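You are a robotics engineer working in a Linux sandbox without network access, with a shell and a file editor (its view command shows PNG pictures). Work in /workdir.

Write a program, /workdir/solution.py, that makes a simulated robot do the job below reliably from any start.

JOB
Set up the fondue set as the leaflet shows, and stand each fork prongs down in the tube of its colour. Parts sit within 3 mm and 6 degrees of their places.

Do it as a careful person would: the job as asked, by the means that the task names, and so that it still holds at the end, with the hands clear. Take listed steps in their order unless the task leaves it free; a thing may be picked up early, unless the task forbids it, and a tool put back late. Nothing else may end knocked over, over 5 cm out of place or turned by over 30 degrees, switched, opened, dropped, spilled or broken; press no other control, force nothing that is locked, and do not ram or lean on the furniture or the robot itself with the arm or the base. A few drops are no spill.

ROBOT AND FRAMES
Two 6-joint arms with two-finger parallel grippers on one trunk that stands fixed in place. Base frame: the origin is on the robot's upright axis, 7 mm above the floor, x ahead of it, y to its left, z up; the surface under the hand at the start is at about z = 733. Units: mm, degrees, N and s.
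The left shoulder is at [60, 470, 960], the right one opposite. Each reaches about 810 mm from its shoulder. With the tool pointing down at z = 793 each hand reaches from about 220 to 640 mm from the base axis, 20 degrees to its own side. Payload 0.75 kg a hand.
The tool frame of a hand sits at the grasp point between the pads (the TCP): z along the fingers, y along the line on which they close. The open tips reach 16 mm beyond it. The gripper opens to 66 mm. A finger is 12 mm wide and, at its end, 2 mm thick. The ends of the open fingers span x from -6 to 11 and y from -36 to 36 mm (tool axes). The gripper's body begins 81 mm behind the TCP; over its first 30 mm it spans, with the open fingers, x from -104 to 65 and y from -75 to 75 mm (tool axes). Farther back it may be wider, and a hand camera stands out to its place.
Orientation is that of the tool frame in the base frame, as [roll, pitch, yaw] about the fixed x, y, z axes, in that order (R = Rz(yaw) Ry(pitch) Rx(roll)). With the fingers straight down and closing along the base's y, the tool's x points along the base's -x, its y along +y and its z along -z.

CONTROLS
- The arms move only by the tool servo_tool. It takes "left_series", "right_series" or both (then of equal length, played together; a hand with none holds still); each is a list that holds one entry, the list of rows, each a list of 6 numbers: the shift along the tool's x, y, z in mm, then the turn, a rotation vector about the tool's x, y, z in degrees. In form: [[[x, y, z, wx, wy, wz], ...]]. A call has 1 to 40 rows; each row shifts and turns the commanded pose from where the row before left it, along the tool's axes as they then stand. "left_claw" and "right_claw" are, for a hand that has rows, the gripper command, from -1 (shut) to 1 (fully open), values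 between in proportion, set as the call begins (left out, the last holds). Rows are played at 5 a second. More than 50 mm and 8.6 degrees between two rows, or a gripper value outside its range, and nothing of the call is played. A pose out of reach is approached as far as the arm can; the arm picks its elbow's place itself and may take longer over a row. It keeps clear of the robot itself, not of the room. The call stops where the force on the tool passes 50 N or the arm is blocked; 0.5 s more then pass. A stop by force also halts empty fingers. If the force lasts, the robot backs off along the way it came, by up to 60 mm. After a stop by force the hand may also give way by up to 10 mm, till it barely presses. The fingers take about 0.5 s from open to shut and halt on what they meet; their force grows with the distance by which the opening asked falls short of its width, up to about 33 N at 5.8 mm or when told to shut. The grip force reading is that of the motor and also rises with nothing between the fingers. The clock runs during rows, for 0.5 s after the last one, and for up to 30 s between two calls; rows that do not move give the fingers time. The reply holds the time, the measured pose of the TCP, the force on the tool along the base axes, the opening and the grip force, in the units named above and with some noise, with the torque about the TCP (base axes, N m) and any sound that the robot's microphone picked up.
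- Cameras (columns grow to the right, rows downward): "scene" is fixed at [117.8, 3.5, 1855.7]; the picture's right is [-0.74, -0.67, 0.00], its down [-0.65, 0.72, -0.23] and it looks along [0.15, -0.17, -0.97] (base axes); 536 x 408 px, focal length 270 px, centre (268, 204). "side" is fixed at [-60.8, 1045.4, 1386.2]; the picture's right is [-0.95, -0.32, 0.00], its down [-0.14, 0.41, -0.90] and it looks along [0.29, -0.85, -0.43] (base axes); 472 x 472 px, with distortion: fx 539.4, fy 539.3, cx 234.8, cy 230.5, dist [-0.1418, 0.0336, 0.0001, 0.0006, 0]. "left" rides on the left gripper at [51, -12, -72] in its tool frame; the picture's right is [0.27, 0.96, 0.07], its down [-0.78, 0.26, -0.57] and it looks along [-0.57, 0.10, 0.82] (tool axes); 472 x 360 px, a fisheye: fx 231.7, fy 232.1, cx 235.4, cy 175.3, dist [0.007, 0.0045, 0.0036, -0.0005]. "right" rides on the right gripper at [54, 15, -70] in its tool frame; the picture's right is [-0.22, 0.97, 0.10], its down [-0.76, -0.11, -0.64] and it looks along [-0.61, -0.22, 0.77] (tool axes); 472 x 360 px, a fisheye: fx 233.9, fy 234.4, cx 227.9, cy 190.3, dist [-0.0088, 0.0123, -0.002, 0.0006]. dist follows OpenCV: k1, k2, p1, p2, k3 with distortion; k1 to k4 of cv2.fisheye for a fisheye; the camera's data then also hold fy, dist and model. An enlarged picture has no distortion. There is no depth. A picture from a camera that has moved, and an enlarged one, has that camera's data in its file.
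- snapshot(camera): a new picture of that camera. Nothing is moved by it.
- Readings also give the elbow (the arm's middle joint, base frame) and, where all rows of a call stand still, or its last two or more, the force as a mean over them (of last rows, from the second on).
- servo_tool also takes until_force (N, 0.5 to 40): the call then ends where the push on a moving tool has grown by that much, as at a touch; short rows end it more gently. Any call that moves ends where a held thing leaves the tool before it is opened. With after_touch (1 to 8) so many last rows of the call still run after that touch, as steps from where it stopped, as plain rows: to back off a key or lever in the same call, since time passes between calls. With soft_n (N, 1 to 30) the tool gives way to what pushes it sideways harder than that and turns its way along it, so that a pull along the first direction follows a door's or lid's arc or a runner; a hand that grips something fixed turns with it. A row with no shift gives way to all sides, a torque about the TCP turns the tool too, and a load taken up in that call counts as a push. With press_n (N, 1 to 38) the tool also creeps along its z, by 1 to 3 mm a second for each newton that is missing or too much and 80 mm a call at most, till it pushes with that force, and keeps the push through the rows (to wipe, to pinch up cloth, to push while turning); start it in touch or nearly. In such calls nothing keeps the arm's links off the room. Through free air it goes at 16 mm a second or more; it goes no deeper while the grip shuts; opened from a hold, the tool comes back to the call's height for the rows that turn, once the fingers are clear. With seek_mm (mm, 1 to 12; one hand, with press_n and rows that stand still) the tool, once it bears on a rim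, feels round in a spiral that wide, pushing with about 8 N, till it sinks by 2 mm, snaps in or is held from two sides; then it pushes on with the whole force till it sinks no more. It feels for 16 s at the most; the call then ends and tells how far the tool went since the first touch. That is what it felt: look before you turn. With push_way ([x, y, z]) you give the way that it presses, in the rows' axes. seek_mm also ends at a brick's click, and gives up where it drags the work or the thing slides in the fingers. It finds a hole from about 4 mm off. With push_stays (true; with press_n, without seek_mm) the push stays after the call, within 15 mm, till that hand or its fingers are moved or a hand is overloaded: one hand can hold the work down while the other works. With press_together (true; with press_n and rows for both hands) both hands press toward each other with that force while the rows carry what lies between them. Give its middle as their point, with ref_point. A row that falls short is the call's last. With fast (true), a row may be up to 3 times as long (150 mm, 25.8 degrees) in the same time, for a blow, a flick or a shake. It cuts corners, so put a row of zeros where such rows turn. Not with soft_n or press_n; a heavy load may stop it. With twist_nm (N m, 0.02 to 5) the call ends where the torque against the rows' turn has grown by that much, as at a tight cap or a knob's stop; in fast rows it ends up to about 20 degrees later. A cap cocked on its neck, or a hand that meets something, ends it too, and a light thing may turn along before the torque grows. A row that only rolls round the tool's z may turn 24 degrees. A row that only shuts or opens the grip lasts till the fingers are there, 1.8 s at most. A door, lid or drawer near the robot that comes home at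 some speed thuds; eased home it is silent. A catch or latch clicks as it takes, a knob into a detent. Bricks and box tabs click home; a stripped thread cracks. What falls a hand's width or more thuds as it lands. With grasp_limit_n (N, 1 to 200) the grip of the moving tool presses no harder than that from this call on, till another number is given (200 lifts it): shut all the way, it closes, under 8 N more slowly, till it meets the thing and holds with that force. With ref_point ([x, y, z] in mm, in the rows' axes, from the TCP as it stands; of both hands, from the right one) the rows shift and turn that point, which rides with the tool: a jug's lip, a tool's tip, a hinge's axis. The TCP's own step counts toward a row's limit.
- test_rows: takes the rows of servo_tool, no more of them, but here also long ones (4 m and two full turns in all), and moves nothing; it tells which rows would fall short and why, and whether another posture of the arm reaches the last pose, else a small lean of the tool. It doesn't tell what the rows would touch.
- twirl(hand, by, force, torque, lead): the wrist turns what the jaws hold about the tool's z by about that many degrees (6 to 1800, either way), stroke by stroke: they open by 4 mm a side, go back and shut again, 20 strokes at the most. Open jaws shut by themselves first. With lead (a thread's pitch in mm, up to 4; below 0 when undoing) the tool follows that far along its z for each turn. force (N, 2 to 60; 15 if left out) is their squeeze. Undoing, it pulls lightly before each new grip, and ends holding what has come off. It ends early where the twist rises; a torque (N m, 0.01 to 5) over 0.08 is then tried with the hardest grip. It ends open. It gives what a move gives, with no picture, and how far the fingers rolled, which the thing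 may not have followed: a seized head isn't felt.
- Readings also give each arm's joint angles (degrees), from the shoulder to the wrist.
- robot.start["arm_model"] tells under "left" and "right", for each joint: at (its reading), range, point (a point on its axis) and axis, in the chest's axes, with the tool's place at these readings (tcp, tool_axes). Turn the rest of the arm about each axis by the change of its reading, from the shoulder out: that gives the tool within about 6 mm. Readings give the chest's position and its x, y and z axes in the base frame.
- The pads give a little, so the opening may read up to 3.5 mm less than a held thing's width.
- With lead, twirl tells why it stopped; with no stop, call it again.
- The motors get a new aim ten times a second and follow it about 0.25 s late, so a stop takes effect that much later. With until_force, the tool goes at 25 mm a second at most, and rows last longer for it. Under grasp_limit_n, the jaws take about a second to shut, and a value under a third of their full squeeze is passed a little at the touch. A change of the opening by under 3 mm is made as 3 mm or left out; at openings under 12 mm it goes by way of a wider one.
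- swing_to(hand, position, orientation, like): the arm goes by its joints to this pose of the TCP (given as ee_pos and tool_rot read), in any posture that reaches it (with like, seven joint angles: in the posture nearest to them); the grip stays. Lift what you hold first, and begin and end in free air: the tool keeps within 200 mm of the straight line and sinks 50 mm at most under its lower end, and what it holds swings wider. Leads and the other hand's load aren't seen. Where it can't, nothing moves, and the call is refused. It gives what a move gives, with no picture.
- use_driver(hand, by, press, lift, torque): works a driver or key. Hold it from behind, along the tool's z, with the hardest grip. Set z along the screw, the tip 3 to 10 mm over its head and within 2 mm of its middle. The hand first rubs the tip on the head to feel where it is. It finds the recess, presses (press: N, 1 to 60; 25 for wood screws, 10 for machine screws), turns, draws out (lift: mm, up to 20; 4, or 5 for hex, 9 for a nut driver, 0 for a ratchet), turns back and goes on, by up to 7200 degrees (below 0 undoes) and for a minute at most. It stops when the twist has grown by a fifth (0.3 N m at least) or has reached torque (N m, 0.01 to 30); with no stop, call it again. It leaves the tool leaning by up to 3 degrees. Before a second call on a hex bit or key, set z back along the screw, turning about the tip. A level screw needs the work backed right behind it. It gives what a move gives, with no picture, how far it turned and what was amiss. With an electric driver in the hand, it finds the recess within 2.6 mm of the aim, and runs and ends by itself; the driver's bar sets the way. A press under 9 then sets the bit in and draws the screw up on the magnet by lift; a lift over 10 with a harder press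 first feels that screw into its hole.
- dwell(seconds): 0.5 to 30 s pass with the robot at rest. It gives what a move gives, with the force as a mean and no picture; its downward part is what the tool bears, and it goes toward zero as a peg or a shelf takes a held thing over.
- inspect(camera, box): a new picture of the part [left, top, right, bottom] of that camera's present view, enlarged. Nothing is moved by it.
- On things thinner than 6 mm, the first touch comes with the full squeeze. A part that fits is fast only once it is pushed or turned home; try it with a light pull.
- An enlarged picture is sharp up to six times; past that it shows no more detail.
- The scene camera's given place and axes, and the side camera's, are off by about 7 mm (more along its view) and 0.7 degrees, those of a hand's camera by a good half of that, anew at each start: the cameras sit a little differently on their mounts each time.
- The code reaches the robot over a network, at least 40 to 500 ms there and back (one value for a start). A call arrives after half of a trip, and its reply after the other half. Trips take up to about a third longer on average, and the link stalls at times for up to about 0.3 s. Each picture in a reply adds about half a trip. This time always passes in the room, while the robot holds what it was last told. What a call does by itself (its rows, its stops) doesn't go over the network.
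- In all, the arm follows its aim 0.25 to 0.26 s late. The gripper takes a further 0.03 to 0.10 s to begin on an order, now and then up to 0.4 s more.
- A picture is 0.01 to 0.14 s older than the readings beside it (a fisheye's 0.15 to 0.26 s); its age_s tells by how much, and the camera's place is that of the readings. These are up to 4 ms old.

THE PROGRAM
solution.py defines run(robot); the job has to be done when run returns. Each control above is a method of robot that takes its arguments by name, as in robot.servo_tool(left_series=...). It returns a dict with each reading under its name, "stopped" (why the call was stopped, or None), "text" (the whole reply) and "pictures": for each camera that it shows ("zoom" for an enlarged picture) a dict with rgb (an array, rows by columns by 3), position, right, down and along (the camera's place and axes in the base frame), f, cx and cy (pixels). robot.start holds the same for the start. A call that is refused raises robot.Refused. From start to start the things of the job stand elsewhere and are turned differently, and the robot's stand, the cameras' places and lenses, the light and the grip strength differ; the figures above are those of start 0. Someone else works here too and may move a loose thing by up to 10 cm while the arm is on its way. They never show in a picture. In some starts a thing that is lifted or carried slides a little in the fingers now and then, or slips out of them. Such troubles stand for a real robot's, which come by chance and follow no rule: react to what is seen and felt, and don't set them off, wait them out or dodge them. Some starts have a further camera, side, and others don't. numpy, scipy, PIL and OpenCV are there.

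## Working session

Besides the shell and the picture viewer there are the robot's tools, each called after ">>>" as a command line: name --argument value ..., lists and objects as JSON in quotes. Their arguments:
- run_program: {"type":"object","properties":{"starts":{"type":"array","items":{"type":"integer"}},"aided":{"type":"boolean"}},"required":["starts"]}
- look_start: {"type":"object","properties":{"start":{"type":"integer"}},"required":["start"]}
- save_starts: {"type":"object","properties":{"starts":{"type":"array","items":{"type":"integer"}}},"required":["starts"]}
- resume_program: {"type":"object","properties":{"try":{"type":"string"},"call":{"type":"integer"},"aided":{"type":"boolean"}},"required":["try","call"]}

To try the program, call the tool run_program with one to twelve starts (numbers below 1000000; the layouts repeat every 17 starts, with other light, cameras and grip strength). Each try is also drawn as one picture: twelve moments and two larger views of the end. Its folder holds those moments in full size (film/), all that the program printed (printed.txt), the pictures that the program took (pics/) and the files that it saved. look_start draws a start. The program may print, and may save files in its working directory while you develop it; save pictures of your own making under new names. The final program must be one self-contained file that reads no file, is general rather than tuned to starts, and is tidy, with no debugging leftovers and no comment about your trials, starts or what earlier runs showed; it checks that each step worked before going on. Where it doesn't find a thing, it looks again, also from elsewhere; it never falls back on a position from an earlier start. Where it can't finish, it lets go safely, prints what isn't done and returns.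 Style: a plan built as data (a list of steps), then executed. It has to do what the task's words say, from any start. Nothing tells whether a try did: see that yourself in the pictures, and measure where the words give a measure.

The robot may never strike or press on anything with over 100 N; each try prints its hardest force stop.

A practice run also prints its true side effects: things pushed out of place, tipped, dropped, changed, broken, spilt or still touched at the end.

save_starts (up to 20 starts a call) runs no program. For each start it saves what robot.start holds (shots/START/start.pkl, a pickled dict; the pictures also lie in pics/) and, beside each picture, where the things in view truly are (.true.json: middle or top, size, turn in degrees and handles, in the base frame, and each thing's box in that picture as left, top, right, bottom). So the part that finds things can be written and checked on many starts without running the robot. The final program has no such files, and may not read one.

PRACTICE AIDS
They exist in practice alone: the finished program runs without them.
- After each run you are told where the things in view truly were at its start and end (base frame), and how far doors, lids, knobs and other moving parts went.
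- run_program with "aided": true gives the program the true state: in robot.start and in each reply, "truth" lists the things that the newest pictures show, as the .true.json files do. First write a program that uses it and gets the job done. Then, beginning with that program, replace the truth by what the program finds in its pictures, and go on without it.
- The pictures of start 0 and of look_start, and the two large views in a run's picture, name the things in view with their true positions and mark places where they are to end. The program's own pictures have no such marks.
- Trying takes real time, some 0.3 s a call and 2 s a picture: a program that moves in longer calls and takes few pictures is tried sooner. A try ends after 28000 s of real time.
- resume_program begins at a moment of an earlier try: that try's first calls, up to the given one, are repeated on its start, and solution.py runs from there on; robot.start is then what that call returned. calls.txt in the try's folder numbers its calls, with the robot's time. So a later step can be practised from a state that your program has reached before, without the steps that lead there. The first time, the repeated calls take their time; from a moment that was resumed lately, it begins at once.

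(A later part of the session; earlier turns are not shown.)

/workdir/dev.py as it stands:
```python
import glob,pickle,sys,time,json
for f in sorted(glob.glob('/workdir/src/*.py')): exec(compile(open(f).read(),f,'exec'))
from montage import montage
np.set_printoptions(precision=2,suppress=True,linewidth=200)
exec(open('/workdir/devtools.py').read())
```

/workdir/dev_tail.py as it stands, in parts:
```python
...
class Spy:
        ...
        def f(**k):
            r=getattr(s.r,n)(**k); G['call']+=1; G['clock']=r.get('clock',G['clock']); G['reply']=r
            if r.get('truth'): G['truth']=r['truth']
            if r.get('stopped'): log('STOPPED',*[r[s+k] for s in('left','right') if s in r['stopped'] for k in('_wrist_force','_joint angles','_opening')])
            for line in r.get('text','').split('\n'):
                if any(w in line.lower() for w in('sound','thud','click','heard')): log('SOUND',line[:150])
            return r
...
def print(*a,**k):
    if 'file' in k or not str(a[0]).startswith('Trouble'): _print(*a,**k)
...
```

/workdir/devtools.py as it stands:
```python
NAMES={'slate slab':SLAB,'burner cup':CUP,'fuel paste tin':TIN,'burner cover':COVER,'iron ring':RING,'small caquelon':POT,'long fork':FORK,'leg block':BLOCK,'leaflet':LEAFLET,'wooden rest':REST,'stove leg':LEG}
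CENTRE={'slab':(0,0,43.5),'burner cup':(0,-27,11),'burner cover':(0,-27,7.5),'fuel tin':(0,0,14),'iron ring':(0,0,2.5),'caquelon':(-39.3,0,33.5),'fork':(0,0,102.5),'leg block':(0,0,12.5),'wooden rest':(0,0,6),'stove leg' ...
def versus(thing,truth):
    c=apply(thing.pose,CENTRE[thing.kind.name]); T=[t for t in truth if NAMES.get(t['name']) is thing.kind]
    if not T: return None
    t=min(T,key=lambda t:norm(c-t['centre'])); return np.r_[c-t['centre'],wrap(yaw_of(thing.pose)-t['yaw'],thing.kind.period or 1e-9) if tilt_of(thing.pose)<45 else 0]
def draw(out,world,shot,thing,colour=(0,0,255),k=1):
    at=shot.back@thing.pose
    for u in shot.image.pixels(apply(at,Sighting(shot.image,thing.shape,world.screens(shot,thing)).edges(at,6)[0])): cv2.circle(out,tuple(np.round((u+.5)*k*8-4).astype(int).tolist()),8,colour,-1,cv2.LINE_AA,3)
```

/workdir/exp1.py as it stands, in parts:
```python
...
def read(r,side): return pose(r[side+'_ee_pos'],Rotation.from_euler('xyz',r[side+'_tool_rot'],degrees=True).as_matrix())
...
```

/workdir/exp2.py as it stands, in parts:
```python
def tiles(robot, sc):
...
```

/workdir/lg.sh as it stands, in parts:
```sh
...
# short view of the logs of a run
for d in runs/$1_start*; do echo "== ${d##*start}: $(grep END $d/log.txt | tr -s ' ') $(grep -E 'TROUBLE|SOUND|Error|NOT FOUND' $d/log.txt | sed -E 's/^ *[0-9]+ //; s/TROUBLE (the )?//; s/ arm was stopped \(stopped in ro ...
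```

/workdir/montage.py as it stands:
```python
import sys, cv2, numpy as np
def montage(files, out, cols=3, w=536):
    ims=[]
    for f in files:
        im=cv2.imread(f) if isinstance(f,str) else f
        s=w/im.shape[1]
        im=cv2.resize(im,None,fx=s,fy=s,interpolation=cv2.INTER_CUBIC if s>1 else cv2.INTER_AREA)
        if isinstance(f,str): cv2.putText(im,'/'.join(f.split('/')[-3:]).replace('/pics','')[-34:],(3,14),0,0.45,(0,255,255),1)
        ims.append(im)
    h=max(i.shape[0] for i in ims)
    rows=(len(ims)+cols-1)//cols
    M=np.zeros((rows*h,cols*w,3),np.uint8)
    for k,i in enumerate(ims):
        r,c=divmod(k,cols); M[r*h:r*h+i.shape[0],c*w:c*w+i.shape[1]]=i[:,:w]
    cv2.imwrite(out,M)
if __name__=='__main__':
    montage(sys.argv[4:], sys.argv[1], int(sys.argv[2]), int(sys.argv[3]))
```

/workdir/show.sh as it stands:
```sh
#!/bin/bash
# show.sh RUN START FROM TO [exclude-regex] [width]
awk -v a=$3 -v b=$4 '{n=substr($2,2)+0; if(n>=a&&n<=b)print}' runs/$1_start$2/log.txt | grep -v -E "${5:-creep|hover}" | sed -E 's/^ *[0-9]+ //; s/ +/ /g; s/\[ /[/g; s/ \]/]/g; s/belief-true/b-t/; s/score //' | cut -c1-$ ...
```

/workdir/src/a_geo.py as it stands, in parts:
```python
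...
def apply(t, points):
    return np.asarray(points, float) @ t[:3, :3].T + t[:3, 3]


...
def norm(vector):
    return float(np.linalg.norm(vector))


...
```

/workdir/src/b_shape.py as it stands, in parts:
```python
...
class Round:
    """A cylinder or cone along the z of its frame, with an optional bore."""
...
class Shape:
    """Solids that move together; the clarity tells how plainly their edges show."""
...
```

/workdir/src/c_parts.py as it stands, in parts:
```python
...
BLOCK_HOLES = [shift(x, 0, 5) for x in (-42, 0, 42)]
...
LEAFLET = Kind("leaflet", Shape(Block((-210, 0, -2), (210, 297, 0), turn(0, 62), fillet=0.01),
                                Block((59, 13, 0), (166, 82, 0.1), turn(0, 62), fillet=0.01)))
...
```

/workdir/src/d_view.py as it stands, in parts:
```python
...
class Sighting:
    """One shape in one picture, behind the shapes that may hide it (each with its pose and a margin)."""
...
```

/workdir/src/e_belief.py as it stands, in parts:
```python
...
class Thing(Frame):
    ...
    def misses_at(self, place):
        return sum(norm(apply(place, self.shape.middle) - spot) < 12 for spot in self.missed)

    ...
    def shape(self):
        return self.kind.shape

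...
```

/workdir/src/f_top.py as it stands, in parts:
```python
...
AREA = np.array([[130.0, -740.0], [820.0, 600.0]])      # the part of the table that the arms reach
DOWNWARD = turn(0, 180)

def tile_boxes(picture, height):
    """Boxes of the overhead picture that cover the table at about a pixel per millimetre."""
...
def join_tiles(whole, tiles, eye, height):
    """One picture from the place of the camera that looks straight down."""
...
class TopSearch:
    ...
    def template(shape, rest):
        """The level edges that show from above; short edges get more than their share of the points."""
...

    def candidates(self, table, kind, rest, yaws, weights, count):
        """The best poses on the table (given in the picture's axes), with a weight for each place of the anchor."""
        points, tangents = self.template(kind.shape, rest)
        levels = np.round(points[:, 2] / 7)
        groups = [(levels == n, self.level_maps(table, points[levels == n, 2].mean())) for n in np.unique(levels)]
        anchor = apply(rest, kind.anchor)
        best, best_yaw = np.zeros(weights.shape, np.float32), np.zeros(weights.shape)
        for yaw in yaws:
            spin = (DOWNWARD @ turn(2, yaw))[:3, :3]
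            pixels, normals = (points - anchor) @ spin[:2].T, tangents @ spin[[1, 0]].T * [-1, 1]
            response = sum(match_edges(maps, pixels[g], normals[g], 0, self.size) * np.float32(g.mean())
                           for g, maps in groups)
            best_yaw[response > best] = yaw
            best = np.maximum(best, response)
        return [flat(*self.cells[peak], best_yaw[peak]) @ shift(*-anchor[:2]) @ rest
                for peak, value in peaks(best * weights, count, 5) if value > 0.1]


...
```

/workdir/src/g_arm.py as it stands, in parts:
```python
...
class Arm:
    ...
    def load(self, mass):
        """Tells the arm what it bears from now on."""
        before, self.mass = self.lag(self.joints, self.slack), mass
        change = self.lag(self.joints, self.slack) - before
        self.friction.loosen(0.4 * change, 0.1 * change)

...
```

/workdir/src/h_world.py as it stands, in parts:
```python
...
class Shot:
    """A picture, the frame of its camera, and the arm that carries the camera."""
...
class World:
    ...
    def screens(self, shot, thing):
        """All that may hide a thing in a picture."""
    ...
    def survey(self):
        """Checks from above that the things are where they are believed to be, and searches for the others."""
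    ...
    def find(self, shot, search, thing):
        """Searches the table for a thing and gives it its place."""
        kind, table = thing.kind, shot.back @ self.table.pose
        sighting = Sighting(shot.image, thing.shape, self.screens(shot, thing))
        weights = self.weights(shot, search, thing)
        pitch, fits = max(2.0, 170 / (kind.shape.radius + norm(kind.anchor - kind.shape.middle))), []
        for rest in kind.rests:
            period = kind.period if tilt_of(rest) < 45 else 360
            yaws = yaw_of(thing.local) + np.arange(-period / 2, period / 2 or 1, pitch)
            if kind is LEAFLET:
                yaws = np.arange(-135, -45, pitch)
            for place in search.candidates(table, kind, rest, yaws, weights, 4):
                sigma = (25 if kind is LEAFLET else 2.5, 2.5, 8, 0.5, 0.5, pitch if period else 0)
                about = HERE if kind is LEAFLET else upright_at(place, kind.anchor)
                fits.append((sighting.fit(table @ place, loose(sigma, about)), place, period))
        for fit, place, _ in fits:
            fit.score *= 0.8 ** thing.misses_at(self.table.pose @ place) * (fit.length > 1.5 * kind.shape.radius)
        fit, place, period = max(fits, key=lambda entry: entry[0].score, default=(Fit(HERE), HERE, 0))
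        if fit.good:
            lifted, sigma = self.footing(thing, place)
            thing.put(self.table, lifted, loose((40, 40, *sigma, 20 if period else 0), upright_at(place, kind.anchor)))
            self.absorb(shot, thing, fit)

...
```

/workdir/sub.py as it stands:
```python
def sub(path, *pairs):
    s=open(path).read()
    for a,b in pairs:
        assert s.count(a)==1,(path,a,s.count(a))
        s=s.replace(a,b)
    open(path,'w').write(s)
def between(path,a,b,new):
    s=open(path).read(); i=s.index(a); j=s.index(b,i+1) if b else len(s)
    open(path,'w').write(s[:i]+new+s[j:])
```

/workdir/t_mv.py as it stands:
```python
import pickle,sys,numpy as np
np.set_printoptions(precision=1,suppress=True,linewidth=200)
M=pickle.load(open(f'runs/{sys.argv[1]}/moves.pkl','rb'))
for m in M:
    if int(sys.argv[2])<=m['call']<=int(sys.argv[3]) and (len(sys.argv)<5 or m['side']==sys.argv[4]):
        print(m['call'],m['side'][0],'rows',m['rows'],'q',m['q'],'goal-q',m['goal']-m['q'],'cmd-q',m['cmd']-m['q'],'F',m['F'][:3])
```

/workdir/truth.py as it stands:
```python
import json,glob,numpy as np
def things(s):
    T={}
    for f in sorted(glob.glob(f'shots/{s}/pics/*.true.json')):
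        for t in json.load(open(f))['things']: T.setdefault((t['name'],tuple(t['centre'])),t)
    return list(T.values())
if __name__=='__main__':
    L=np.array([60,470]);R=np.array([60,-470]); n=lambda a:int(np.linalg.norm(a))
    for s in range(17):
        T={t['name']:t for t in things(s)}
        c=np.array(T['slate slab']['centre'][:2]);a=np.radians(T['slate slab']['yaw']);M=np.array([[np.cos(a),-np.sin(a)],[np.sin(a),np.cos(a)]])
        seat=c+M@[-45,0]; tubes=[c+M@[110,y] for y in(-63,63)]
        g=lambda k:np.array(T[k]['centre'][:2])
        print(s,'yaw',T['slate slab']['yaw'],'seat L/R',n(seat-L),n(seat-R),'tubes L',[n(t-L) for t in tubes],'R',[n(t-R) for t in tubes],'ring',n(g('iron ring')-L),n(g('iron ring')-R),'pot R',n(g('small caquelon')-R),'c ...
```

```bash
cd /workdir && cat t_top.py; sed -n 95,184p src/b_shape.py; ls -d runs/0[23]*_start* | wc -l; df -h . | tail -1; grep -n "def \|^class " devtools.py | head -30
```

```text
exec(open('dev.py').read())
import truth
ims=[]
for s in (7,9,14,15):
    d=pickle.load(open(f'runs/009_start{s}/log.pkl','rb')); sc=d['start']['pictures']['scene']
    class R: start=d['start']
    w=World(R); t=time.time(); shot=Shot(join_tiles(sc,d['tiles'],w.overhead.pose,733),w.overhead)
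    ab=w.absorb; S=[]
    w.absorb=lambda sh,th,f:(S.append('%s %.2f/%d'%(th.name,f.score,f.length)),ab(sh,th,f))
    w.survey(shot); print(s,time.time()-t,w.table.pose[2,3],S,[(k,v[1,3]) for k,v in w.tube_colours(shot).items()])
    out=shot.image.rgb[...,::-1].copy()
    for th in w.things:
        if th.located: draw(out,w,shot,th)
        else: print('   missing',th.name)
    print('  ',[np.round(versus(th,truth.things(s))).astype(int).tolist() for th in w.others() if versus(th,truth.things(s)) is not None])
    ims.append(np.ascontiguousarray(np.rot90(out)))
    if w.leaflet.located:
        g=np.stack(np.meshgrid(np.arange(-220,220,.5),np.arange(110,-10,-.5),[0]),-1)[:,:,0]
        u=shot.image.pixels(apply(shot.back@w.leaflet.pose@turn(0,62),g)); o=cv2.remap(shot.image.rgb[...,::-1].copy(),u.astype('f4'),None,cv2.INTER_CUBIC)
        cv2.rectangle(o,((59+220)*2,(110-82)*2),((168+220)*2,(110-13)*2),(0,0,255)); cv2.rectangle(o,(20,-5),(860,220),(0,0,255)); ims[-1]=o
montage(ims,'v/m.png',2,880)
        ray = np.where(np.abs(ray) < 1e-6, 1e-6, ray)
        half = self.half + (margin if margin > 0 else margin - 0.35 * self.fillet)
        low, high = (-half - start) / ray, (half - start) / ray
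        enter, leave = np.minimum(low, high).max(1), np.maximum(low, high).min(1)
        return (np.maximum(enter, 0) < np.minimum(leave, 1)) & bool(half.min() > 0)

    def distance(self, points):
        d = np.abs(apply(self.back, points)) - self.half
        return np.linalg.norm(np.maximum(d, 0), axis=-1) + np.minimum(d.max(-1), 0)


class Wedge:
    """The solid between two rectangles, each given as (z, x from, x to, y from, y to)."""

    def __init__(self, first, second, edges=(), at=np.eye(4)):
        self.corners = apply(at, [[x, y, z] for z, x0, x1, y0, y1 in (first, second)
                                  for x, y in ((x0, y0), (x1, y0), (x1, y1), (x0, y1))])
        self.edges = edges
        self.middle = self.corners.mean(0)
        self.radius = np.linalg.norm(self.corners - self.middle, axis=1).max()
        a, b, c = self.corners[[[0, 1, 2, 3, 0, 4], [1, 2, 3, 0, 1, 5], [4, 5, 6, 7, 2, 6]]]
        normals = unit(np.cross(b - a, c - a))
        self.normals = normals * np.sign(((a - self.middle) * normals).sum(1, keepdims=True))
        self.levels = (self.normals * a).sum(1)

    def outline(self, eye, spacing):
        found = []
        for a, b in (self.corners[list(edge)] for edge in self.edges):
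            share = spread(norm(b - a), spacing)[:, None]
            found.append((a + share * (b - a), np.tile(unit(b - a), (len(share), 1))))
        return found

    def hides(self, points, eye, margin):
        room = self.levels + margin - points @ self.normals.T
        speed = (eye - points) @ self.normals.T
        reach = room / np.where(np.abs(speed) < 1e-6, 1e-6, speed)
        enter, leave = np.where(speed <= -1e-6, reach, 0).max(1), np.where(speed > -1e-6, reach, 1).min(1)
        return np.maximum(enter, 0) < np.minimum(leave, 1)

    def distance(self, points):
        return (points @ self.normals.T - self.levels).max(-1)

    def surface(self, spacing):
        found = []
        for face in ((0, 1, 5, 4), (1, 2, 6, 5), (2, 3, 7, 6), (3, 0, 4, 7), (0, 1, 2, 3), (4, 5, 6, 7)):
            a, b, c, d = self.corners[list(face)]
            for share in np.linspace(0, 1, round(norm(d - a) / spacing) + 2):
                first, last = a + share * (d - a), b + share * (c - b)
                found.append(np.linspace(first, last, round(norm(last - first) / spacing) + 2))
        return thin_out(np.vstack(found), 0.5 * spacing)


def thin_out(points, cell):
    return points[np.unique(np.round(points / cell), axis=0, return_index=True)[1]]


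class Shape:
    """Solids that move together; the clarity tells how plainly their edges show."""

    def __init__(self, *solids, clarity=1.0):
        self.solids, self.clarity = solids, clarity
        self.middle = np.average([s.middle for s in solids], 0, [s.radius ** 2 for s in solids])
        self.corners = np.vstack([s.corners for s in solids])
        self.radius = max(norm(s.middle - self.middle) + s.radius for s in solids)

    def outline(self, eye, spacing):
        """Points on the edges, their tangents, and the number of the edge of each point."""
        found = [edge for solid in self.solids for edge in solid.outline(eye, spacing)]
        numbers = np.concatenate([np.full(len(p), k) for k, (p, _) in enumerate(found)])
        return np.vstack([p for p, _ in found]), np.vstack([t for _, t in found]), numbers

    def hides(self, points, eye, margin=-0.25):
        """Which points the shape, grown by the margin, hides from the eye."""
        hidden = np.zeros(len(points), bool)
        rays = unit(points - eye)
        for solid in self.solids:
            to_solid = solid.middle - eye
            near = to_solid @ to_solid - (rays @ to_solid) ** 2 < (solid.radius + 2 * abs(margin)) ** 2
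            near &= ~hidden
            if near.any():
                hidden[near] = solid.hides(points[near], eye, margin)
        return hidden

    def distance(self, points):
        return np.min([solid.distance(points) for solid in self.solids], 0)

    def surface(self, spacing):
        """Points on all edges and flanks."""
        eyes = self.middle + 5000 * np.array([[1, 0.1, 0.3], [-0.1, 1, -0.3], [-1, -0.1, -0.3], [0.1, -1, 0.3]])
        return thin_out(np.vstack([self.outline(eye, spacing)[0] for eye in eyes]), 0.5 * spacing)
98
/dev/vda        252G   12G   70G  14% /
3:def versus(thing,truth):
7:def draw(out,world,shot,thing,colour=(0,0,255),k=1):
```

```bash
cd /workdir && sed -n 1,14p devtools.py | cut -c1-220; cat runs/036_start45/pics/005_zoom.json | head -c 600; cat > t_sv.py <<'EOF'
exec(open('dev.py').read())
import truth,os,re
def pic(f):
    d=json.load(open(f)); d['rgb']=cv2.imread(f[:-4]+'png')[...,::-1]; return d
def first_survey(d):
    fs=sorted(glob.glob(d+'/pics/*.json')); i=[k for k,f in enumerate(fs) if 'scene' in f][1]; tiles=[]
    n=len(tile_boxes(pic(fs[i]),733))
    return pic(fs[i]),[pic(f) for f in fs[i+1:i+1+n]]
runs={}
for d in sorted(glob.glob('runs/0[2-9]*_start*')):
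    if os.path.exists(d+'/start.pkl') and len(glob.glob(d+'/pics/*scene.json'))>1: runs[int(d.split('start')[1])]=d
if __name__=='__main__':
  for s,d in sorted(runs.items())[int(sys.argv[1])::2]:
    class R: start=pickle.load(open(d+'/start.pkl','rb'))
    w=World(R); sc,tiles=first_survey(d); shot=Shot(join_tiles(sc,tiles,w.overhead.pose,733),w.overhead); w.top_shot=lambda:shot
    F=[]; out=[]; f0=Sighting.fit; fd=w.find
    def fit(self,*a,**k): r=f0(self,*a,**k); F.append(r); return r
    Sighting.fit=fit
    def find(shot,search,th):
        F.clear(); fd(shot,search,th)
        if not th.located: out.append('%s NONE'%th.name); return
        b=max(F,key=lambda f:f.score); o=max([f.score for f in F if norm(apply(f.at-b.at,th.shape.middle)[:2])>15]+[0]); T=[t for t in truth.things(s%17) if NAMES.get(t['name']) is th.kind]
        e=min([norm(np.array(t['centre'][:2])-apply(th.pose,CENTRE[th.kind.name])[:2]) for t in T]) if T and th.kind is not LEAFLET else 0
        if b.score-o<0.12 or b.score<0.5 or e>25: out.append('%s %.2f/%.2f%s'%(th.name[-8:],b.score,o,' WRONG %d'%e if e>25 else ''))
    w.find=find; w.survey(); Sighting.fit=f0
    print(s,'; '.join(out),flush=True)
EOF
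python3 t_sv.py 0 > /tmp/p1.txt 2>&1 & python3 t_sv.py 1 > /tmp/p2.txt 2>&1; wait; cat /tmp/p1.txt /tmp/p2.txt | sort -n | awk 'NF>1' 
```

```text
NAMES={'slate slab':SLAB,'burner cup':CUP,'fuel paste tin':TIN,'burner cover':COVER,'iron ring':RING,'small caquelon':POT,'long fork':FORK,'leg block':BLOCK,'leaflet':LEAFLET,'wooden rest':REST,'stove leg':LEG}
CENTRE={'slab':(0,0,43.5),'burner cup':(0,-27,11),'burner cover':(0,-27,7.5),'fuel tin':(0,0,14),'iron ring':(0,0,2.5),'caquelon':(-39.3,0,33.5),'fork':(0,0,102.5),'leg block':(0,0,12.5),'wooden rest':(0,0,6),'stove leg'
def versus(thing,truth):
    c=apply(thing.pose,CENTRE[thing.kind.name]); T=[t for t in truth if NAMES.get(t['name']) is thing.kind]
    if not T: return None
    t=min(T,key=lambda t:norm(c-t['centre'])); return np.r_[c-t['centre'],wrap(yaw_of(thing.pose)-t['yaw'],thing.kind.period or 1e-9) if tilt_of(thing.pose)<45 else 0]
def draw(out,world,shot,thing,colour=(0,0,255),k=1):
    at=shot.back@thing.pose
    for u in shot.image.pixels(apply(at,Sighting(shot.image,thing.shape,world.screens(shot,thing)).edges(at,6)[0])): cv2.circle(out,tuple(np.round((u+.5)*k*8-4).astype(int).tolist()),8,colour,-1,cv2.LINE_AA,3)
{"position": [227.4, -281.6, 1823.4], "right": [0.8925, -0.4511, 0.0], "down": [-0.4342, -0.8591, -0.271], "along": [0.1222, 0.2419, -0.9626], "f": 1128.8, "cx": 432.1, "cy": 559.0, "age_s": 0.052}0 wooden rest NONE; rner cup 0.68/0.61
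1 fuel tin NONE; low fork 0.62/0.60; een fork 0.50/0.45
2 fuel tin NONE; red fork NONE; yellow fork NONE; green fork NONE; blue fork NONE
3 caquelon NONE; iron ring NONE; wooden rest NONE
4 caquelon NONE; den rest 0.77/0.73; red fork NONE; green fork NONE
6 rner cup 0.45/0.00 WRONG 180; red fork 0.65/0.60; een fork 0.63/0.59
7 er cover 0.41/0.00 WRONG 150; red fork 0.68/0.63
8 eg block 0.39/0.39 WRONG 644; fuel tin NONE; red fork NONE; yellow fork NONE; green fork NONE
9 eg block 0.63/0.55; rner cup 0.43/0.00 WRONG 154; low fork 0.72/0.69; green fork NONE; lue fork 0.60/0.56
10 leg block NONE; fuel tin NONE; green fork NONE; tove leg 0.66/0.60; tove leg 0.45/0.42 WRONG 389; tove leg 0.73/0.56 WRONG 383
11 wooden rest NONE; rner cup 0.47/0.00 WRONG 150; yellow fork NONE
12 eg block 0.55/0.23 WRONG 724; blue fork NONE
13 rner cup 0.50/0.00 WRONG 163; fuel tin NONE; green fork NONE
14 den rest 0.73/0.63; eg block 0.75/0.35 WRONG 318; yellow fork NONE; blue fork NONE
15 fuel tin NONE; red fork NONE; yellow fork NONE; green fork NONE
16 burner cover NONE; red fork NONE; blue fork NONE
17 iron ring NONE; wooden rest NONE
18 eg block 0.51/0.42; fuel tin NONE; red fork NONE
19 rner cup 0.48/0.00 WRONG 189; green fork NONE
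20 burner cover NONE; burner cup NONE
21 rner cup 0.42/0.00 WRONG 173; fuel tin NONE; red fork 0.65/0.61; low fork 0.49/0.00; een fork 0.50/0.46
22 den rest 0.73/0.61; leg block NONE; fuel tin NONE; green fork NONE; blue fork NONE; tove leg 0.47/0.37 WRONG 384; tove leg 0.52/0.23 WRONG 387; stove leg NONE
23 rner cup 0.50/0.00 WRONG 184; fuel tin 0.71/0.23 WRONG 215
25 wooden rest NONE; eg block 0.56/0.47; low fork 0.50/0.00 WRONG 862
26 burner cup NONE; red fork 0.73/0.66 WRONG 31
27 fuel tin NONE
28 eg block 0.50/0.38
29 den rest 0.72/0.68; eg block 0.90/0.00 WRONG 679; red fork NONE; yellow fork NONE; green fork NONE; blue fork NONE
31 fuel tin NONE
32 fuel tin NONE; een fork 0.61/0.59
33 burner cup NONE; fuel tin NONE; red fork NONE; een fork 0.58/0.56; blue fork NONE
34 yellow fork NONE; green fork NONE; blue fork NONE
35 eg block 0.64/0.00 WRONG 871; fuel tin NONE; blue fork NONE
36 eg block 0.62/0.50; rner cup 0.47/0.00 WRONG 186; green fork NONE; blue fork NONE
37 green fork NONE
39 blue fork NONE
40 eg block 0.59/0.49; burner cover NONE; green fork NONE; blue fork NONE
41 rner cup 0.45/0.00 WRONG 147; red fork 0.69/0.62
45 rner cup 0.46/0.00 WRONG 140; red fork 0.66/0.63
46 er cover 0.88/0.77 WRONG 133
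47 eg block 0.71/0.66 WRONG 370; er cover 0.90/0.84 WRONG 163; rner cup 0.53/0.00 WRONG 163; yellow fork NONE
48 er cover 0.75/0.71
49 eg block 0.40/0.27 WRONG 936; burner cup NONE; fuel tin NONE
50 rner cup 0.43/0.00 WRONG 137; fuel tin NONE; een fork 0.62/0.51; blue fork NONE
51 caquelon NONE; iron ring NONE; wooden rest NONE
```

```bash
cd /workdir && ls runs/036_start45/pics/*.json | sed 's/.*\///; s/.json//' | head -30 | tr '\n' ' '; ls runs/036_start45/pics/*.json | wc -l; grep -n "imwrite\|pickle.dump" dev_tail.py | cut -c1-220
```

```text
000_left 000_right 000_scene 000_side 004_scene 005_zoom 006_zoom 007_zoom 008_zoom 009_zoom 010_zoom 011_zoom 012_zoom 013_zoom 018_zoom 022_zoom 026_zoom 029_zoom 033_zoom 037_zoom 044_zoom 048_zoom 052_zoom 055_zoom 059_zoom 063_zoom 066_scene 067_zoom 068_zoom 069_zoom 533
38:        draw(shot.out,w,shot,thing,(0,0,255) if fit.score>SEEN else (255,0,255)); cv2.imwrite('o%03d.jpg'%shot.n,shot.out,[1,85])
55:    if hasattr(shot,'n'): cv2.imwrite('s%03d.jpg'%shot.n,shot.out,[1,80])
82:    pickle.dump(dict(mean=w.belief.mean,cov=w.belief.covariance,frames=[(ix(f.parent),f.nominal,getattr(f,'seated',0)) for f in fr],arms=[dict(joints=a.joints,opening=a.opening,claw=a.claw,parked=a.parked,held=ix(a.he
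90:    pickle.dump({k:v for k,v in robot.start.items()},open('start.pkl','wb'))
94:    pickle.dump(G['moves'],open('moves.pkl','wb'))
95:    if KEEP: pickle.dump(G['shots'],open('shots.pkl','wb'))
```

```bash
cd /workdir && python3 - <<'EOF'
exec(open('t_sv.py').read().split("if __name__=='__main__':\n  for s,d")[0])
d=runs[45]; sc,tiles=first_survey(d); print(len(tiles),[t['rgb'].shape for t in tiles[:2]],sc['rgb'].shape,{k:v for k,v in sc.items() if k!='rgb'})
st=pickle.load(open(d+'/start.pkl','rb'))['pictures']['scene']; print({k:v for k,v in st.items() if k!='rgb'},st['rgb'].shape)
print([f.split('/')[-1] for f in sorted(glob.glob(d+'/pics/*.json'))[:16]])
EOF
```

```text
9 [(408, 536, 3), (408, 536, 3)] (408, 536, 3) {'position': [227.4, -281.6, 1823.4], 'right': [0.8925, -0.4511, 0.0], 'down': [-0.4342, -0.8591, -0.271], 'along': [0.1222, 0.2419, -0.9626], 'f': 411.7, 'cx': 268.0, 'cy': 204.0, 'age_s': 0.086}
{'position': array([ 227.4, -281.6, 1823.4]), 'right': array([ 0.89, -0.45,  0.  ]), 'down': array([-0.43, -0.86, -0.27]), 'along': array([ 0.12,  0.24, -0.96]), 'f': 411.7, 'cx': 268.0, 'cy': 204.0, 'age_s': 0.045} (408, 536, 3)
['000_left.json', '000_right.json', '000_scene.json', '000_side.json', '004_scene.json', '005_zoom.json', '006_zoom.json', '007_zoom.json', '008_zoom.json', '009_zoom.json', '010_zoom.json', '011_zoom.json', '012_zoom.json', '013_zoom.json', '018_zoom.json', '022_zoom.json']
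```

```bash
cd /workdir && sed -i 's/    F=\[\]; out=\[\];/    for a in w.arms: a.parked=True\n    F=[]; out=[];/' t_sv.py; python3 t_sv.py 0 > /tmp/p1.txt 2>&1 & python3 t_sv.py 1 > /tmp/p2.txt 2>&1; wait; cat /tmp/p1.txt /tmp/p2.txt | sort -n | awk 'NF>1' | sed 's/ fork//g; s/0\././g'
```

```text
1 low .62/.54
2 eg block .59/.49
7 red .68/.63; een .70/.66
9 low .66/.61
12 eg block .67/.56
15 lue .71/.66
16 eg block .61/.52
19 eg block .65/.59
20 low .58/.54
21 red .65/.63
29 eg block .64/.63
30 een .64/.62
31 een .78/.76
32 red .69/.61
35 eg block .56/.47
36 eg block .62/.54; een .63/.57 WRONG 26; lue .63/.63
38 low .64/.62
41 eg block .62/.51
45 eg block .60/.59 WRONG 199; een .69/.65; lue .75/.68
47 eg block .66/.59
48 rner cup .64/.52
```

```bash
cd /workdir && python3 - <<'EOF'
from sub import *
sub('src/f_top.py',('''    def candidates(self, table, kind, rest, yaws, weights, count):''','''    def candidates(self, table, shape, anchor, rest, yaws, weights, count):'''),
('self.template(kind.shape, rest)','self.template(shape, rest)'),('anchor = apply(rest, kind.anchor)','anchor = apply(rest, anchor)'))
sub('src/h_world.py',('''        kind, table = thing.kind, shot.back @ self.table.pose
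        sighting = Sighting(shot.image, thing.shape, self.screens(shot, thing))
''','''        kind, shape, table = thing.kind, thing.shape, shot.back @ self.table.pose
        if thing is self.block:
            shape = Shape(*shape.solids, *[Round(hole, 20, 80, 6) for leg, hole in zip(self.legs, BLOCK_HOLES)
                                           if leg.parent is thing or not (leg.parent or leg.missed)])
        sighting = Sighting(shot.image, shape, self.screens(shot, thing))
'''),('search.candidates(table, kind, rest,','search.candidates(table, shape, kind.anchor, rest,'),
('''            fit.score *= 0.8 ** thing.misses_at(self.table.pose @ place) * (fit.length > 1.5 * kind.shape.radius)
''','''            doubts = thing.misses_at(self.table.pose @ place) + (apply(place, shape.middle)[0] < NEAR_EDGE)
            fit.score *= 0.8 ** doubts * (fit.length > 1.5 * kind.shape.radius)
'''))
sub('src/f_top.py',('''DOWNWARD =''','''NEAR_EDGE = 215.0                                       # nearer than this there is hardly any table
DOWNWARD ='''))
EOF
sed -i 's/if b.score-o<0.12 or b.score<0.5 or e>25:/if th.kind is BLOCK or e>25:/' t_sv.py; python3 t_sv.py 0 > /tmp/p1.txt 2>&1 & python3 t_sv.py 1 > /tmp/p2.txt 2>&1; wait; cat /tmp/p1.txt /tmp/p2.txt | sort -n | awk 'NF>1' | sed 's/ fork//g; s/0\././g; s/eg block //' | tr '\n' ';'
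```

```text
0 .66/.26;1 .67/.19;2 .65/.26;3 .67/.17;4 .69/.00;5 .66/.16;6 .63/.21;7 .62/.20;8 .72/.20;9 .68/.26;10 .63/.36;11 .69/.22;12 .72/.24;13 .71/.41;14 .69/.23;15 .75/.42;16 .63/.30;17 .69/.26;18 .71/.19;19 .68/.00;20 .68/.15;21 .67/.18;22 .71/.22;23 .64/.23;24 .71/.40;25 .69/.27;26 .79/.39;27 .69/.20;28 .62/.18;29 .71/.24;30 .63/.38;31 .67/.22;32 .70/.00;33 .75/.26;34 .73/.30;35 .65/.25;36 .65/.27; een .63/.57 WRONG 26;37 .74/.45;38 .64/.22;39 .77/.19;40 .63/.22;41 .63/.19;45 .65/.35;46 .67/.27;47 .70/.41;48 .67/.00;49 .65/.24;50 .68/.22;51 .67/.29;
```

```bash
cd /workdir && grep -n "green" runs/034_start36/log.txt | grep -v survey | head -8 | cut -c1-170; ./show.sh 036 49 0 2000 xx 170 | grep -E "DONE|MOVED|END|Not" | sed -E 's/survey.* ([a-z]+\*? [0-9./]+ MOVED [0-9. ]+).*/\1/' | cut -c1-150; grep -c . runs/036_start49/log.txt; grep -o -E '^ *[0-9]+ #[0-9]+|[a-z]+\*? [0-9./]+ MOVED [0-9. ]+' runs/036_start49/log.txt | grep -B1 MOVED | tr '\n' ' '
```

```text
12:    6 #11 find green fork (array([367.5, 200.7, 737.2]), 90, 'true [-342.9 -111.7    5.5] yaw 173 tilt 90 belief-true [24.4 -5.  -0.6]')
1044: 1315 #748 MOVE green fork left cost 4.3 grasp 15 [342.1  62.4 737.8] real 1211
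1046: 1332 #751    pic 200 green fork score 0.52 len 160 d [ -0.2  -0.4 -12.7   0.    0.    0. ] 
1047: 1332 #751    green fork tilt 90.0 true [-345.1 -106.7    5.5] yaw 172 tilt 90 belief-true [12.4 -4.  -1.2]
1051: 1340 #755    pic 201 green fork score 0.71 len 142 d [-0.8 -0.1 -9.6 -0.  -0.1 -0. ] 
1052: 1340 #755    green fork tilt 90.0 true [-345.1 -106.7    5.5] yaw 172 tilt 90 belief-true [ 2.9 -2.7 -1.6]
1061: 1354 #763    pic 202 green fork score 1.03 len 128 d [ 0.2 -0.3 -0.9 -0.1  0.3 -0.9] 
1062: 1354 #763    green fork tilt 89.8 true [-346.5 -108.4   51.5] yaw 81 tilt 90 belief-true [ 2.1 -2.5 -2. ] inhand [160.5   0.1 -10. ] sd [1.2 0.6 0.4]
#124 DONE burner cup error 0.27 [-0.1 -0.8 -0.9 0. -0. 0.2] true [-52.5 -26.9 27.5] yaw -15 tilt 0 b-t [0.3 0.1 -0.4]
#182 DONE fuel tin error 0.10 [0.1 0.6 -0.6 -0.1 0.1 -60.] true [-45. 0.2 34.5] yaw -41 tilt 0 b-t [0.4 0.3 -0.1]
#275 DONE burner cover error 0.19 [0.5 -0. -1. -0. -0. -0.] true [-37.5 -26.7 46.5] yaw 15 tilt 0 b-t [-0. 0.7 -0.9]
#330 DONE stove leg error 0.03 [-0. -0.1 -0.3 0.2 0.3 -59.8] true [-45.1 65.2 61.5] yaw -131 tilt 0 b-t [0.2 0.5 -0.3]
#396 DONE stove leg error 0.03 [-0.1 -0.1 -0.7 0.1 -0. -59.6] true [-102.4 -33.8 61.5] yaw -71 tilt 0 b-t [0.1 0.7 -0.7]
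#465 DONE stove leg error 0.03 [0. 0. -0.7 -0. -0.2 -45.] true [11.6 -32.8 61.5] yaw 154 tilt 0 b-t [0.5 -0.1 -0.7]
#548 DONE iron ring error 0.31 [-0.3 0.9 -0.5 -0.1 -0. 119.5] true [-46. 0.2 99.5] yaw -120 tilt 0 b-t [0.1 -0.1 -0.5]
#650 DONE caquelon error 0.70 [-1.2 1.8 -0.2 -0.1 -0.2 1.3] true [-86. 0.5 135.5] yaw 2 tilt 0 b-t [0.4 0.4 -0.4]
#725 DONE caquelon error 0.10 [0. 0.3 -0.2 0.1 -0.3 -0.2] true [-84. -0.5 135.5] yaw 0 tilt 0 b-t [-0.4 0.8 -0.5]
#828 DONE blue fork error 0.04 [-0.8 -0.3 0.2 -0.2 0.1 -13.9] true [110.9 65.9 119.5] yaw -11 tilt 0 b-t [0.5 0.2 0.2]
#929 DONE green fork error 0.03 [-0.8 0.2 -0. -0.1 -0.2 -0.4] true [110.6 22.9 119.5] yaw 3 tilt 0 b-t [0.3 -0.5 -0.]
#1034 DONE yellow fork error 0.05 [0.6 -0.6 0.4 0.5 -0.8 -1.9] true [111.4 -23.1 119.5] yaw 0 tilt 1 b-t [-0.2 -0.4 0.4]
#1141 DONE red fork error 0.17 [0.4 -1. 0.7 -4.2 0.3 -122.7] true [117.1 -64. 119.5] yaw -123 tilt 3 b-t [-0.3 -0.3 0.6]
#1155 END real 1527
1488
```

```bash
cd /workdir && ./show.sh 036 49 466 1200 xx 400 | grep -E "stove leg|survey" | sed -E 's/survey.*blue/../' | cut -c1-130; cat runs/036_start49/printed.txt | tail -3
```

```text
#479 .. 0.64/539, leg* 0.53/113, leg* 0.41/103, leg* 0.47/108
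#503 pic 117 stove leg 0.78 len 62 d [-0.1 -0. -0. -0.1 0.2 -0.] 
#503 pic 117 stove leg 0.51 len 88 d [-0. 0. -0.1 -0. -0. -0.] 
#503 pic 117 stove leg 0.49 len 130 d [-0. 0. 0. 0.1 0. 0.] 
#505 pic 118 stove leg 0.00 len 0 d [-0. 0. 0. 0. 0. 0.] MISS
#505 pic 119 stove leg 0.00 len 0 d [-0. 0. 0. 0. 0. 0.] MISS
#505 pic 118 stove leg 0.00 len 0 d [0. -0. 0. 0. 0. 0.] MISS
#505 pic 119 stove leg 0.00 len 0 d [0. -0. 0. 0. 0. 0.] MISS
#505 pic 118 stove leg 0.00 len 0 d [0. -0. 0. 0. 0. 0.] MISS
#505 pic 119 stove leg 0.00 len 0 d [0. -0. 0. 0. 0. 0.] MISS
#514 pic 120 stove leg 0.00 len 0 d [-0. -0. -0. 0. 0. 0.] MISS
#514 pic 120 stove leg 0.75 len 112 d [-0. 0. 0. -0. -0. -0.] 
#514 pic 120 stove leg 0.53 len 103 d [-0. 0. -0. 0. 0. 0.] 
#516 pic 121 stove leg 0.00 len 0 d [0. -0. 0. 0. 0. 0.] MISS
#516 pic 122 stove leg 0.00 len 0 d [0. -0. 0. 0. 0. 0.] MISS
#516 pic 121 stove leg 0.00 len 0 d [0. 0. -0. 0. 0. 0.] MISS
#516 pic 122 stove leg 0.00 len 0 d [0. 0. -0. 0. 0. 0.] MISS
#516 pic 121 stove leg 0.55 len 29 d [0. -0. 0. 0. 0. 0.] 
#516 pic 122 stove leg 0.59 len 27 d [0. -0. 0. 0. 0. 0.] 
#528 pic 123 stove leg 0.00 len 0 d [0. -0. 0. 0. 0. 0.] MISS
#528 pic 123 stove leg 0.84 len 78 d [-1.3 -1.7 -0. -0. -0. -0.] 
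#528 pic 123 stove leg 0.55 len 73 d [-0. -0. 0. 0. -0. -0.] 
#530 pic 124 stove leg 0.55 len 32 d [-0.8 0.8 0. -0. 0. -0.] 
#530 pic 125 stove leg 0.00 len 0 d [0. 0. -0. 0. 0. 0.] MISS
#530 pic 124 stove leg 0.00 len 0 d [0. -0. 0. 0. 0. 0.] MISS
#530 pic 125 stove leg 0.00 len 0 d [0. -0. 0. 0. 0. 0.] MISS
#530 pic 124 stove leg 0.41 len 43 d [0. 0. 0.1 -0.1 0.1 0.] 
#530 pic 125 stove leg 0.47 len 44 d [0. -0. 0.1 -0. 0. 0.] 
#534 pic 126 stove leg 0.00 len 0 d [-0. 0. 0. 0. 0. 0.] MISS
#534 pic 126 stove leg 0.84 len 83 d [-3.3 -6.4 0. 0. -0. -0.] 
#534 pic 126 stove leg 0.51 len 61 d [0. -0. -0. 0. 0. -0.] 
#536 pic 127 stove leg 0.50 len 30 d [0.3 -0.1 -0. 0. -0. 0.] 
#536 pic 128 stove leg 0.00 len 0 d [0. -0. 0. 0. 0. 0.] MISS
#536 pic 127 stove leg 0.00 len 0 d [-0. -0. 0. 0. 0. 0.] MISS
#536 pic 128 stove leg 0.06 len 22 d [0.3 0.5 0.1 -0. 0. 0.] MISS
#536 pic 127 stove leg 0.00 len 0 d [-0. -0. -0. 0. 0. 0.] MISS
#536 pic 128 stove leg 0.00 len 0 d [-0. -0. -0. 0. 0. 0.] MISS
#541 pic 129 stove leg 0.00 len 0 d [0. -0. -0. 0. 0. 0.] MISS
#541 pic 129 stove leg 0.90 len 71 d [-0.1 -0.1 0. -0. -0. -0.] 
#541 pic 129 stove leg 0.54 len 72 d [-0. -0. 0.1 0. -0. -0.] 
#543 pic 130 stove leg 0.59 len 34 d [-0.1 -0.7 -0. -0. 0. -0.] 
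#543 pic 131 stove leg 0.00 len 0 d [-0. -0. 0. 0. 0. 0.] MISS
#543 pic 130 stove leg 0.00 len 0 d [-0. -0. -0. 0. 0. 0.] MISS
#543 pic 131 stove leg 0.02 len 22 d [0. 0.1 0. -0. -0. -0.] MISS
#543 pic 130 stove leg 0.61 len 60 d [0. -0. 0. 0. 0. 0.] 
#543 pic 131 stove leg 0.61 len 59 d [0. -0. 0. -0. 0. 0.] 
#563 .. 0.65/539, leg* 0.39/35, leg* 0.08/74, leg* 0.41/30
#664 .. 0.64/539, leg* 0.00/0, leg* 0.09/72, leg* 0.00/0
#739 .. 0.65/539, leg* 0.00/0, leg* 0.09/72, leg* 0.00/0
#842 ..* 0.73/162, leg* 0.00/0, leg* 0.08/68, leg* 0.00/0
#943 ..* 0.78/161, leg* 0.00/0, leg* 0.08/68, leg* 0.00/0
#1048 ..* 0.79/161, leg* 0.00/0, leg* 0.08/72, leg* 0.00/0
#1155 ..* 0.78/161, leg* 0.00/0, leg* 0.09/68, leg* 0.00/0
#1155 FINAL stove leg tries 1 error 0.15 true [-45.2 66.2 61.5] yaw -131 tilt 0 b-t [-0.4 0.2 -0.3]
#1155 FINAL stove leg tries 1 error 1.35 true [-102.4 -33.8 61.5] yaw -71 tilt 0 b-t [-9.3 0.6 -0.7]
#1155 FINAL stove leg tries 1 error 0.03 true [11.6 -32.8 61.5] yaw 154 tilt 0 b-t [0.4 -0.1 -0.5]
Not done: stand a leg in its socket.
```

```bash
cd /workdir && for k in caquelon "burner cover" "burner cup" "iron ring"; do echo -n "$k: "; for d in runs/03[246]_start*; do echo -n "$(grep "DONE $k" $d/log.txt | sed -E 's/.*error ([0-9.]+).*/\1/' | tr '\n' '>' | sed 's/>$//; s/0\././g') "; done; echo; done; ./show.sh 036 41 490 530 'pic' 150; python3 t_mv.py 036_start41 498 512 left | cut -c1-200
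```

```text
caquelon: .55 .34 .25   .38 .45 .13 .10 .40 .17 .19 .26 .27 .26 .22 .07 .32 .25 .53 .71>.24 .21 .54 .15 .34 .26 .26 1.25>.11  .26 .37 .70>.10  .15 
burner cover: .69 .36 .25 .36 .18 .31 .31 .39 .25 .30 .35 .31 .14 .10 .12 .24 .34 .21 .24 .25 .51 .18 .60 .50 .28 .27 .13 .36 .25 .72>.74 .16 .19 .20 .31 
burner cup: .32 .26 .18 .14 .15 .23 .31 .30 .11 .20 .30 .32 .29 .10 .28 .25 .17 .24 .25 .24 .28 .10 .17 .21 .28 .25 .16 .27 .19 .25 .34 .27 .16 .17 
iron ring: .31 .18 .09 .26 .19 .30 .20 .33 .15 .26 .29 .28 .12 .16 .12 .21 .25 .18 .13 .34 .31 .22 .10 .15 .23 .30 .14 .25  .15 .18 .31  .24 
#491 survey slab 0.68/2690, leaf 0.62/1664, caqu 0.63/1282, ring 0.78/1120, rest 0.65/670, bloc 0.65/527, cove* 0.54/668, cup* 0.71/138, tin* 0.00/0, 
#491 MOVE iron ring left cost 27.5 grasp 30 [430.3 -66.9 741.7] real 718
#492 travel left err [-2. -1.1 0.1] q [-24 52 63 -38 47 -106] open 44.1
#495 iron ring tilt 0.0 true [-301. -69. 14.5] yaw -161 tilt 0 b-t [0.5 -3.3 -0.5]
#496 creep err [-0.4 -0.2 -0.7] 0.2 sl 0+0--+ open 44.1
#497 creep err [-2. 0.4 -3.4] 0.6 sl 0+0--+ open 44.1
#498 creep err [2.7 -0.4 3.6] 0.9 sl 0-0--+ open 44.1
#499 creep err [-0.8 0.1 -0.5] 0.4 sl 0+0++- open 44.1
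#499 hover 13 [-0.8 0.1 12.5]
#502 iron ring tilt 0.1 true [-301. -69. 14.5] yaw -161 tilt 0 b-t [0.5 -3.4 -0.4]
#503 creep err [0.5 0.1 0.7] 0.4 sl 0+0--+ open 44.1
#503 hover 4 [0.5 0.1 4.7]
#504 creep err [-0.2 0.1 0.3] 0.3 sl 0+0--+ open 44.1
#504 sink [-0.2 0.1 0.5]
#505 grip 0 -> 26.0 32.4
#506 STOPPED [-3.5, 0.5, -0.8] [24.4, 55.5, 0.0, 64.0, 38.5, 45.2, 106.3] 26.0
#506 REGAIN left [-0.1 0.2 -0.2 0.1 -0.1 0.1 -0.1 0. 0.1 -0. 0.1 -0.]
#507 TROUBLE the left arm was stopped (stopped in row 12 (left hand): the arm was blocked; the commanded pose is now the measured one)
#508 straight err [-6.8 3.3 -32.3] 3.0 open 26.0
#508 REGAIN left [0. -1.4 0.1 -0.1 0. 0.2 0. 0.6 -0. -0. 0. -0.1]
#510 travel left err [-1.4 0.6 -2.3] q [-53 46 81 -42 28 -112] open 26.0
#513 iron ring tilt 0.3 true [-55.5 -218.8 35.5] yaw -171 tilt 0 b-t [1.3 -1.6 -1.6]
#514 creep err [0.8 0.6 -0.5] 0.4 sl ++--0+ open 26.0
#515 creep err [-0.7 1.4 -1.4] 0.3 sl 0+0--+ open 26.0
#515 hover 8 [-0.7 1.4 6.6]
#516 creep err [0.2 0. 0.3] 0.6 sl 0+0--+ open 26.0
#517 creep err [0.6 -0.1 2.3] 0.7 sl 0+0--+ open 26.0
#518 creep err [0.7 -0.7 2.4] 0.8 sl 0+0-++ open 26.0
#519 creep err [0.8 -1.8 5.] 1.4 sl 0+0--+ open 26.0
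#520 sink [0.8 -2. 1.4]
#521 grip 38.0 -> 37.8 0.1
#522 straight err [-1.4 1.8 -1.7] 0.3 open 38.0
#525 iron ring tilt 0.1 true [-51.8 -213.5 2.5] yaw -173 tilt 0 b-t [1.1 -1.9 -0.9]
498 l rows 2 q [ -24.4   55.4   63.4  -40.7   42.8 -103.1] goal-q [-0.   0.2  0.2 -0.   0.4 -0.1] cmd-q [-0.1 -2.8 -0.3 -0.1 -0.1  0.1] F [10.1 -5.3 -6.9]
499 l rows 2 q [ -24.4   55.6   63.5  -40.5   43.4 -103.6] goal-q [ 0.   0.  -0.1 -0.1 -0.1  0.4] cmd-q [-0.  -0.1 -0.6  0.   0.1  0.1] F [-10.5   4.8   4.6]
503 l rows 5 q [ -24.4   56.5   63.6  -41.6   42.3 -101.8] goal-q [-0.   0.   0.1 -0.1 -0.  -0.1] cmd-q [-0.1 -0.1 -0.4 -0.3 -0.4  0.1] F [-2.8  1.1  5.3]
504 l rows 2 q [ -24.4   57.    63.4  -41.8   42.2 -101.6] goal-q [ 0.  -0.   0.1 -0.3 -0.2  0.1] cmd-q [-0.  -0.1 -0.3 -0.5 -0.6  0.3] F [-5.2  2.8  5.4]
508 l rows 6 q [ -24.4   54.6   63.7  -35.7   48.3 -110.4] goal-q [ 0.  -3.2  0.3 -0.1  0.   0.3] cmd-q [ 0.  -6.9 -0.9 -0.3  0.1  0.5] F [ 22.1  -9.2 -27.5]
510 l rows 25 q [ -52.6   46.4   80.8  -41.8   28.  -112.3] goal-q [ 0.1 -0.1 -0.1 -0.1 -0.   0.4] cmd-q [-0.1 -0.9 -0.1 -0.3 -0.4  1.2] F [ 2.6 -2.8  0.9]
```

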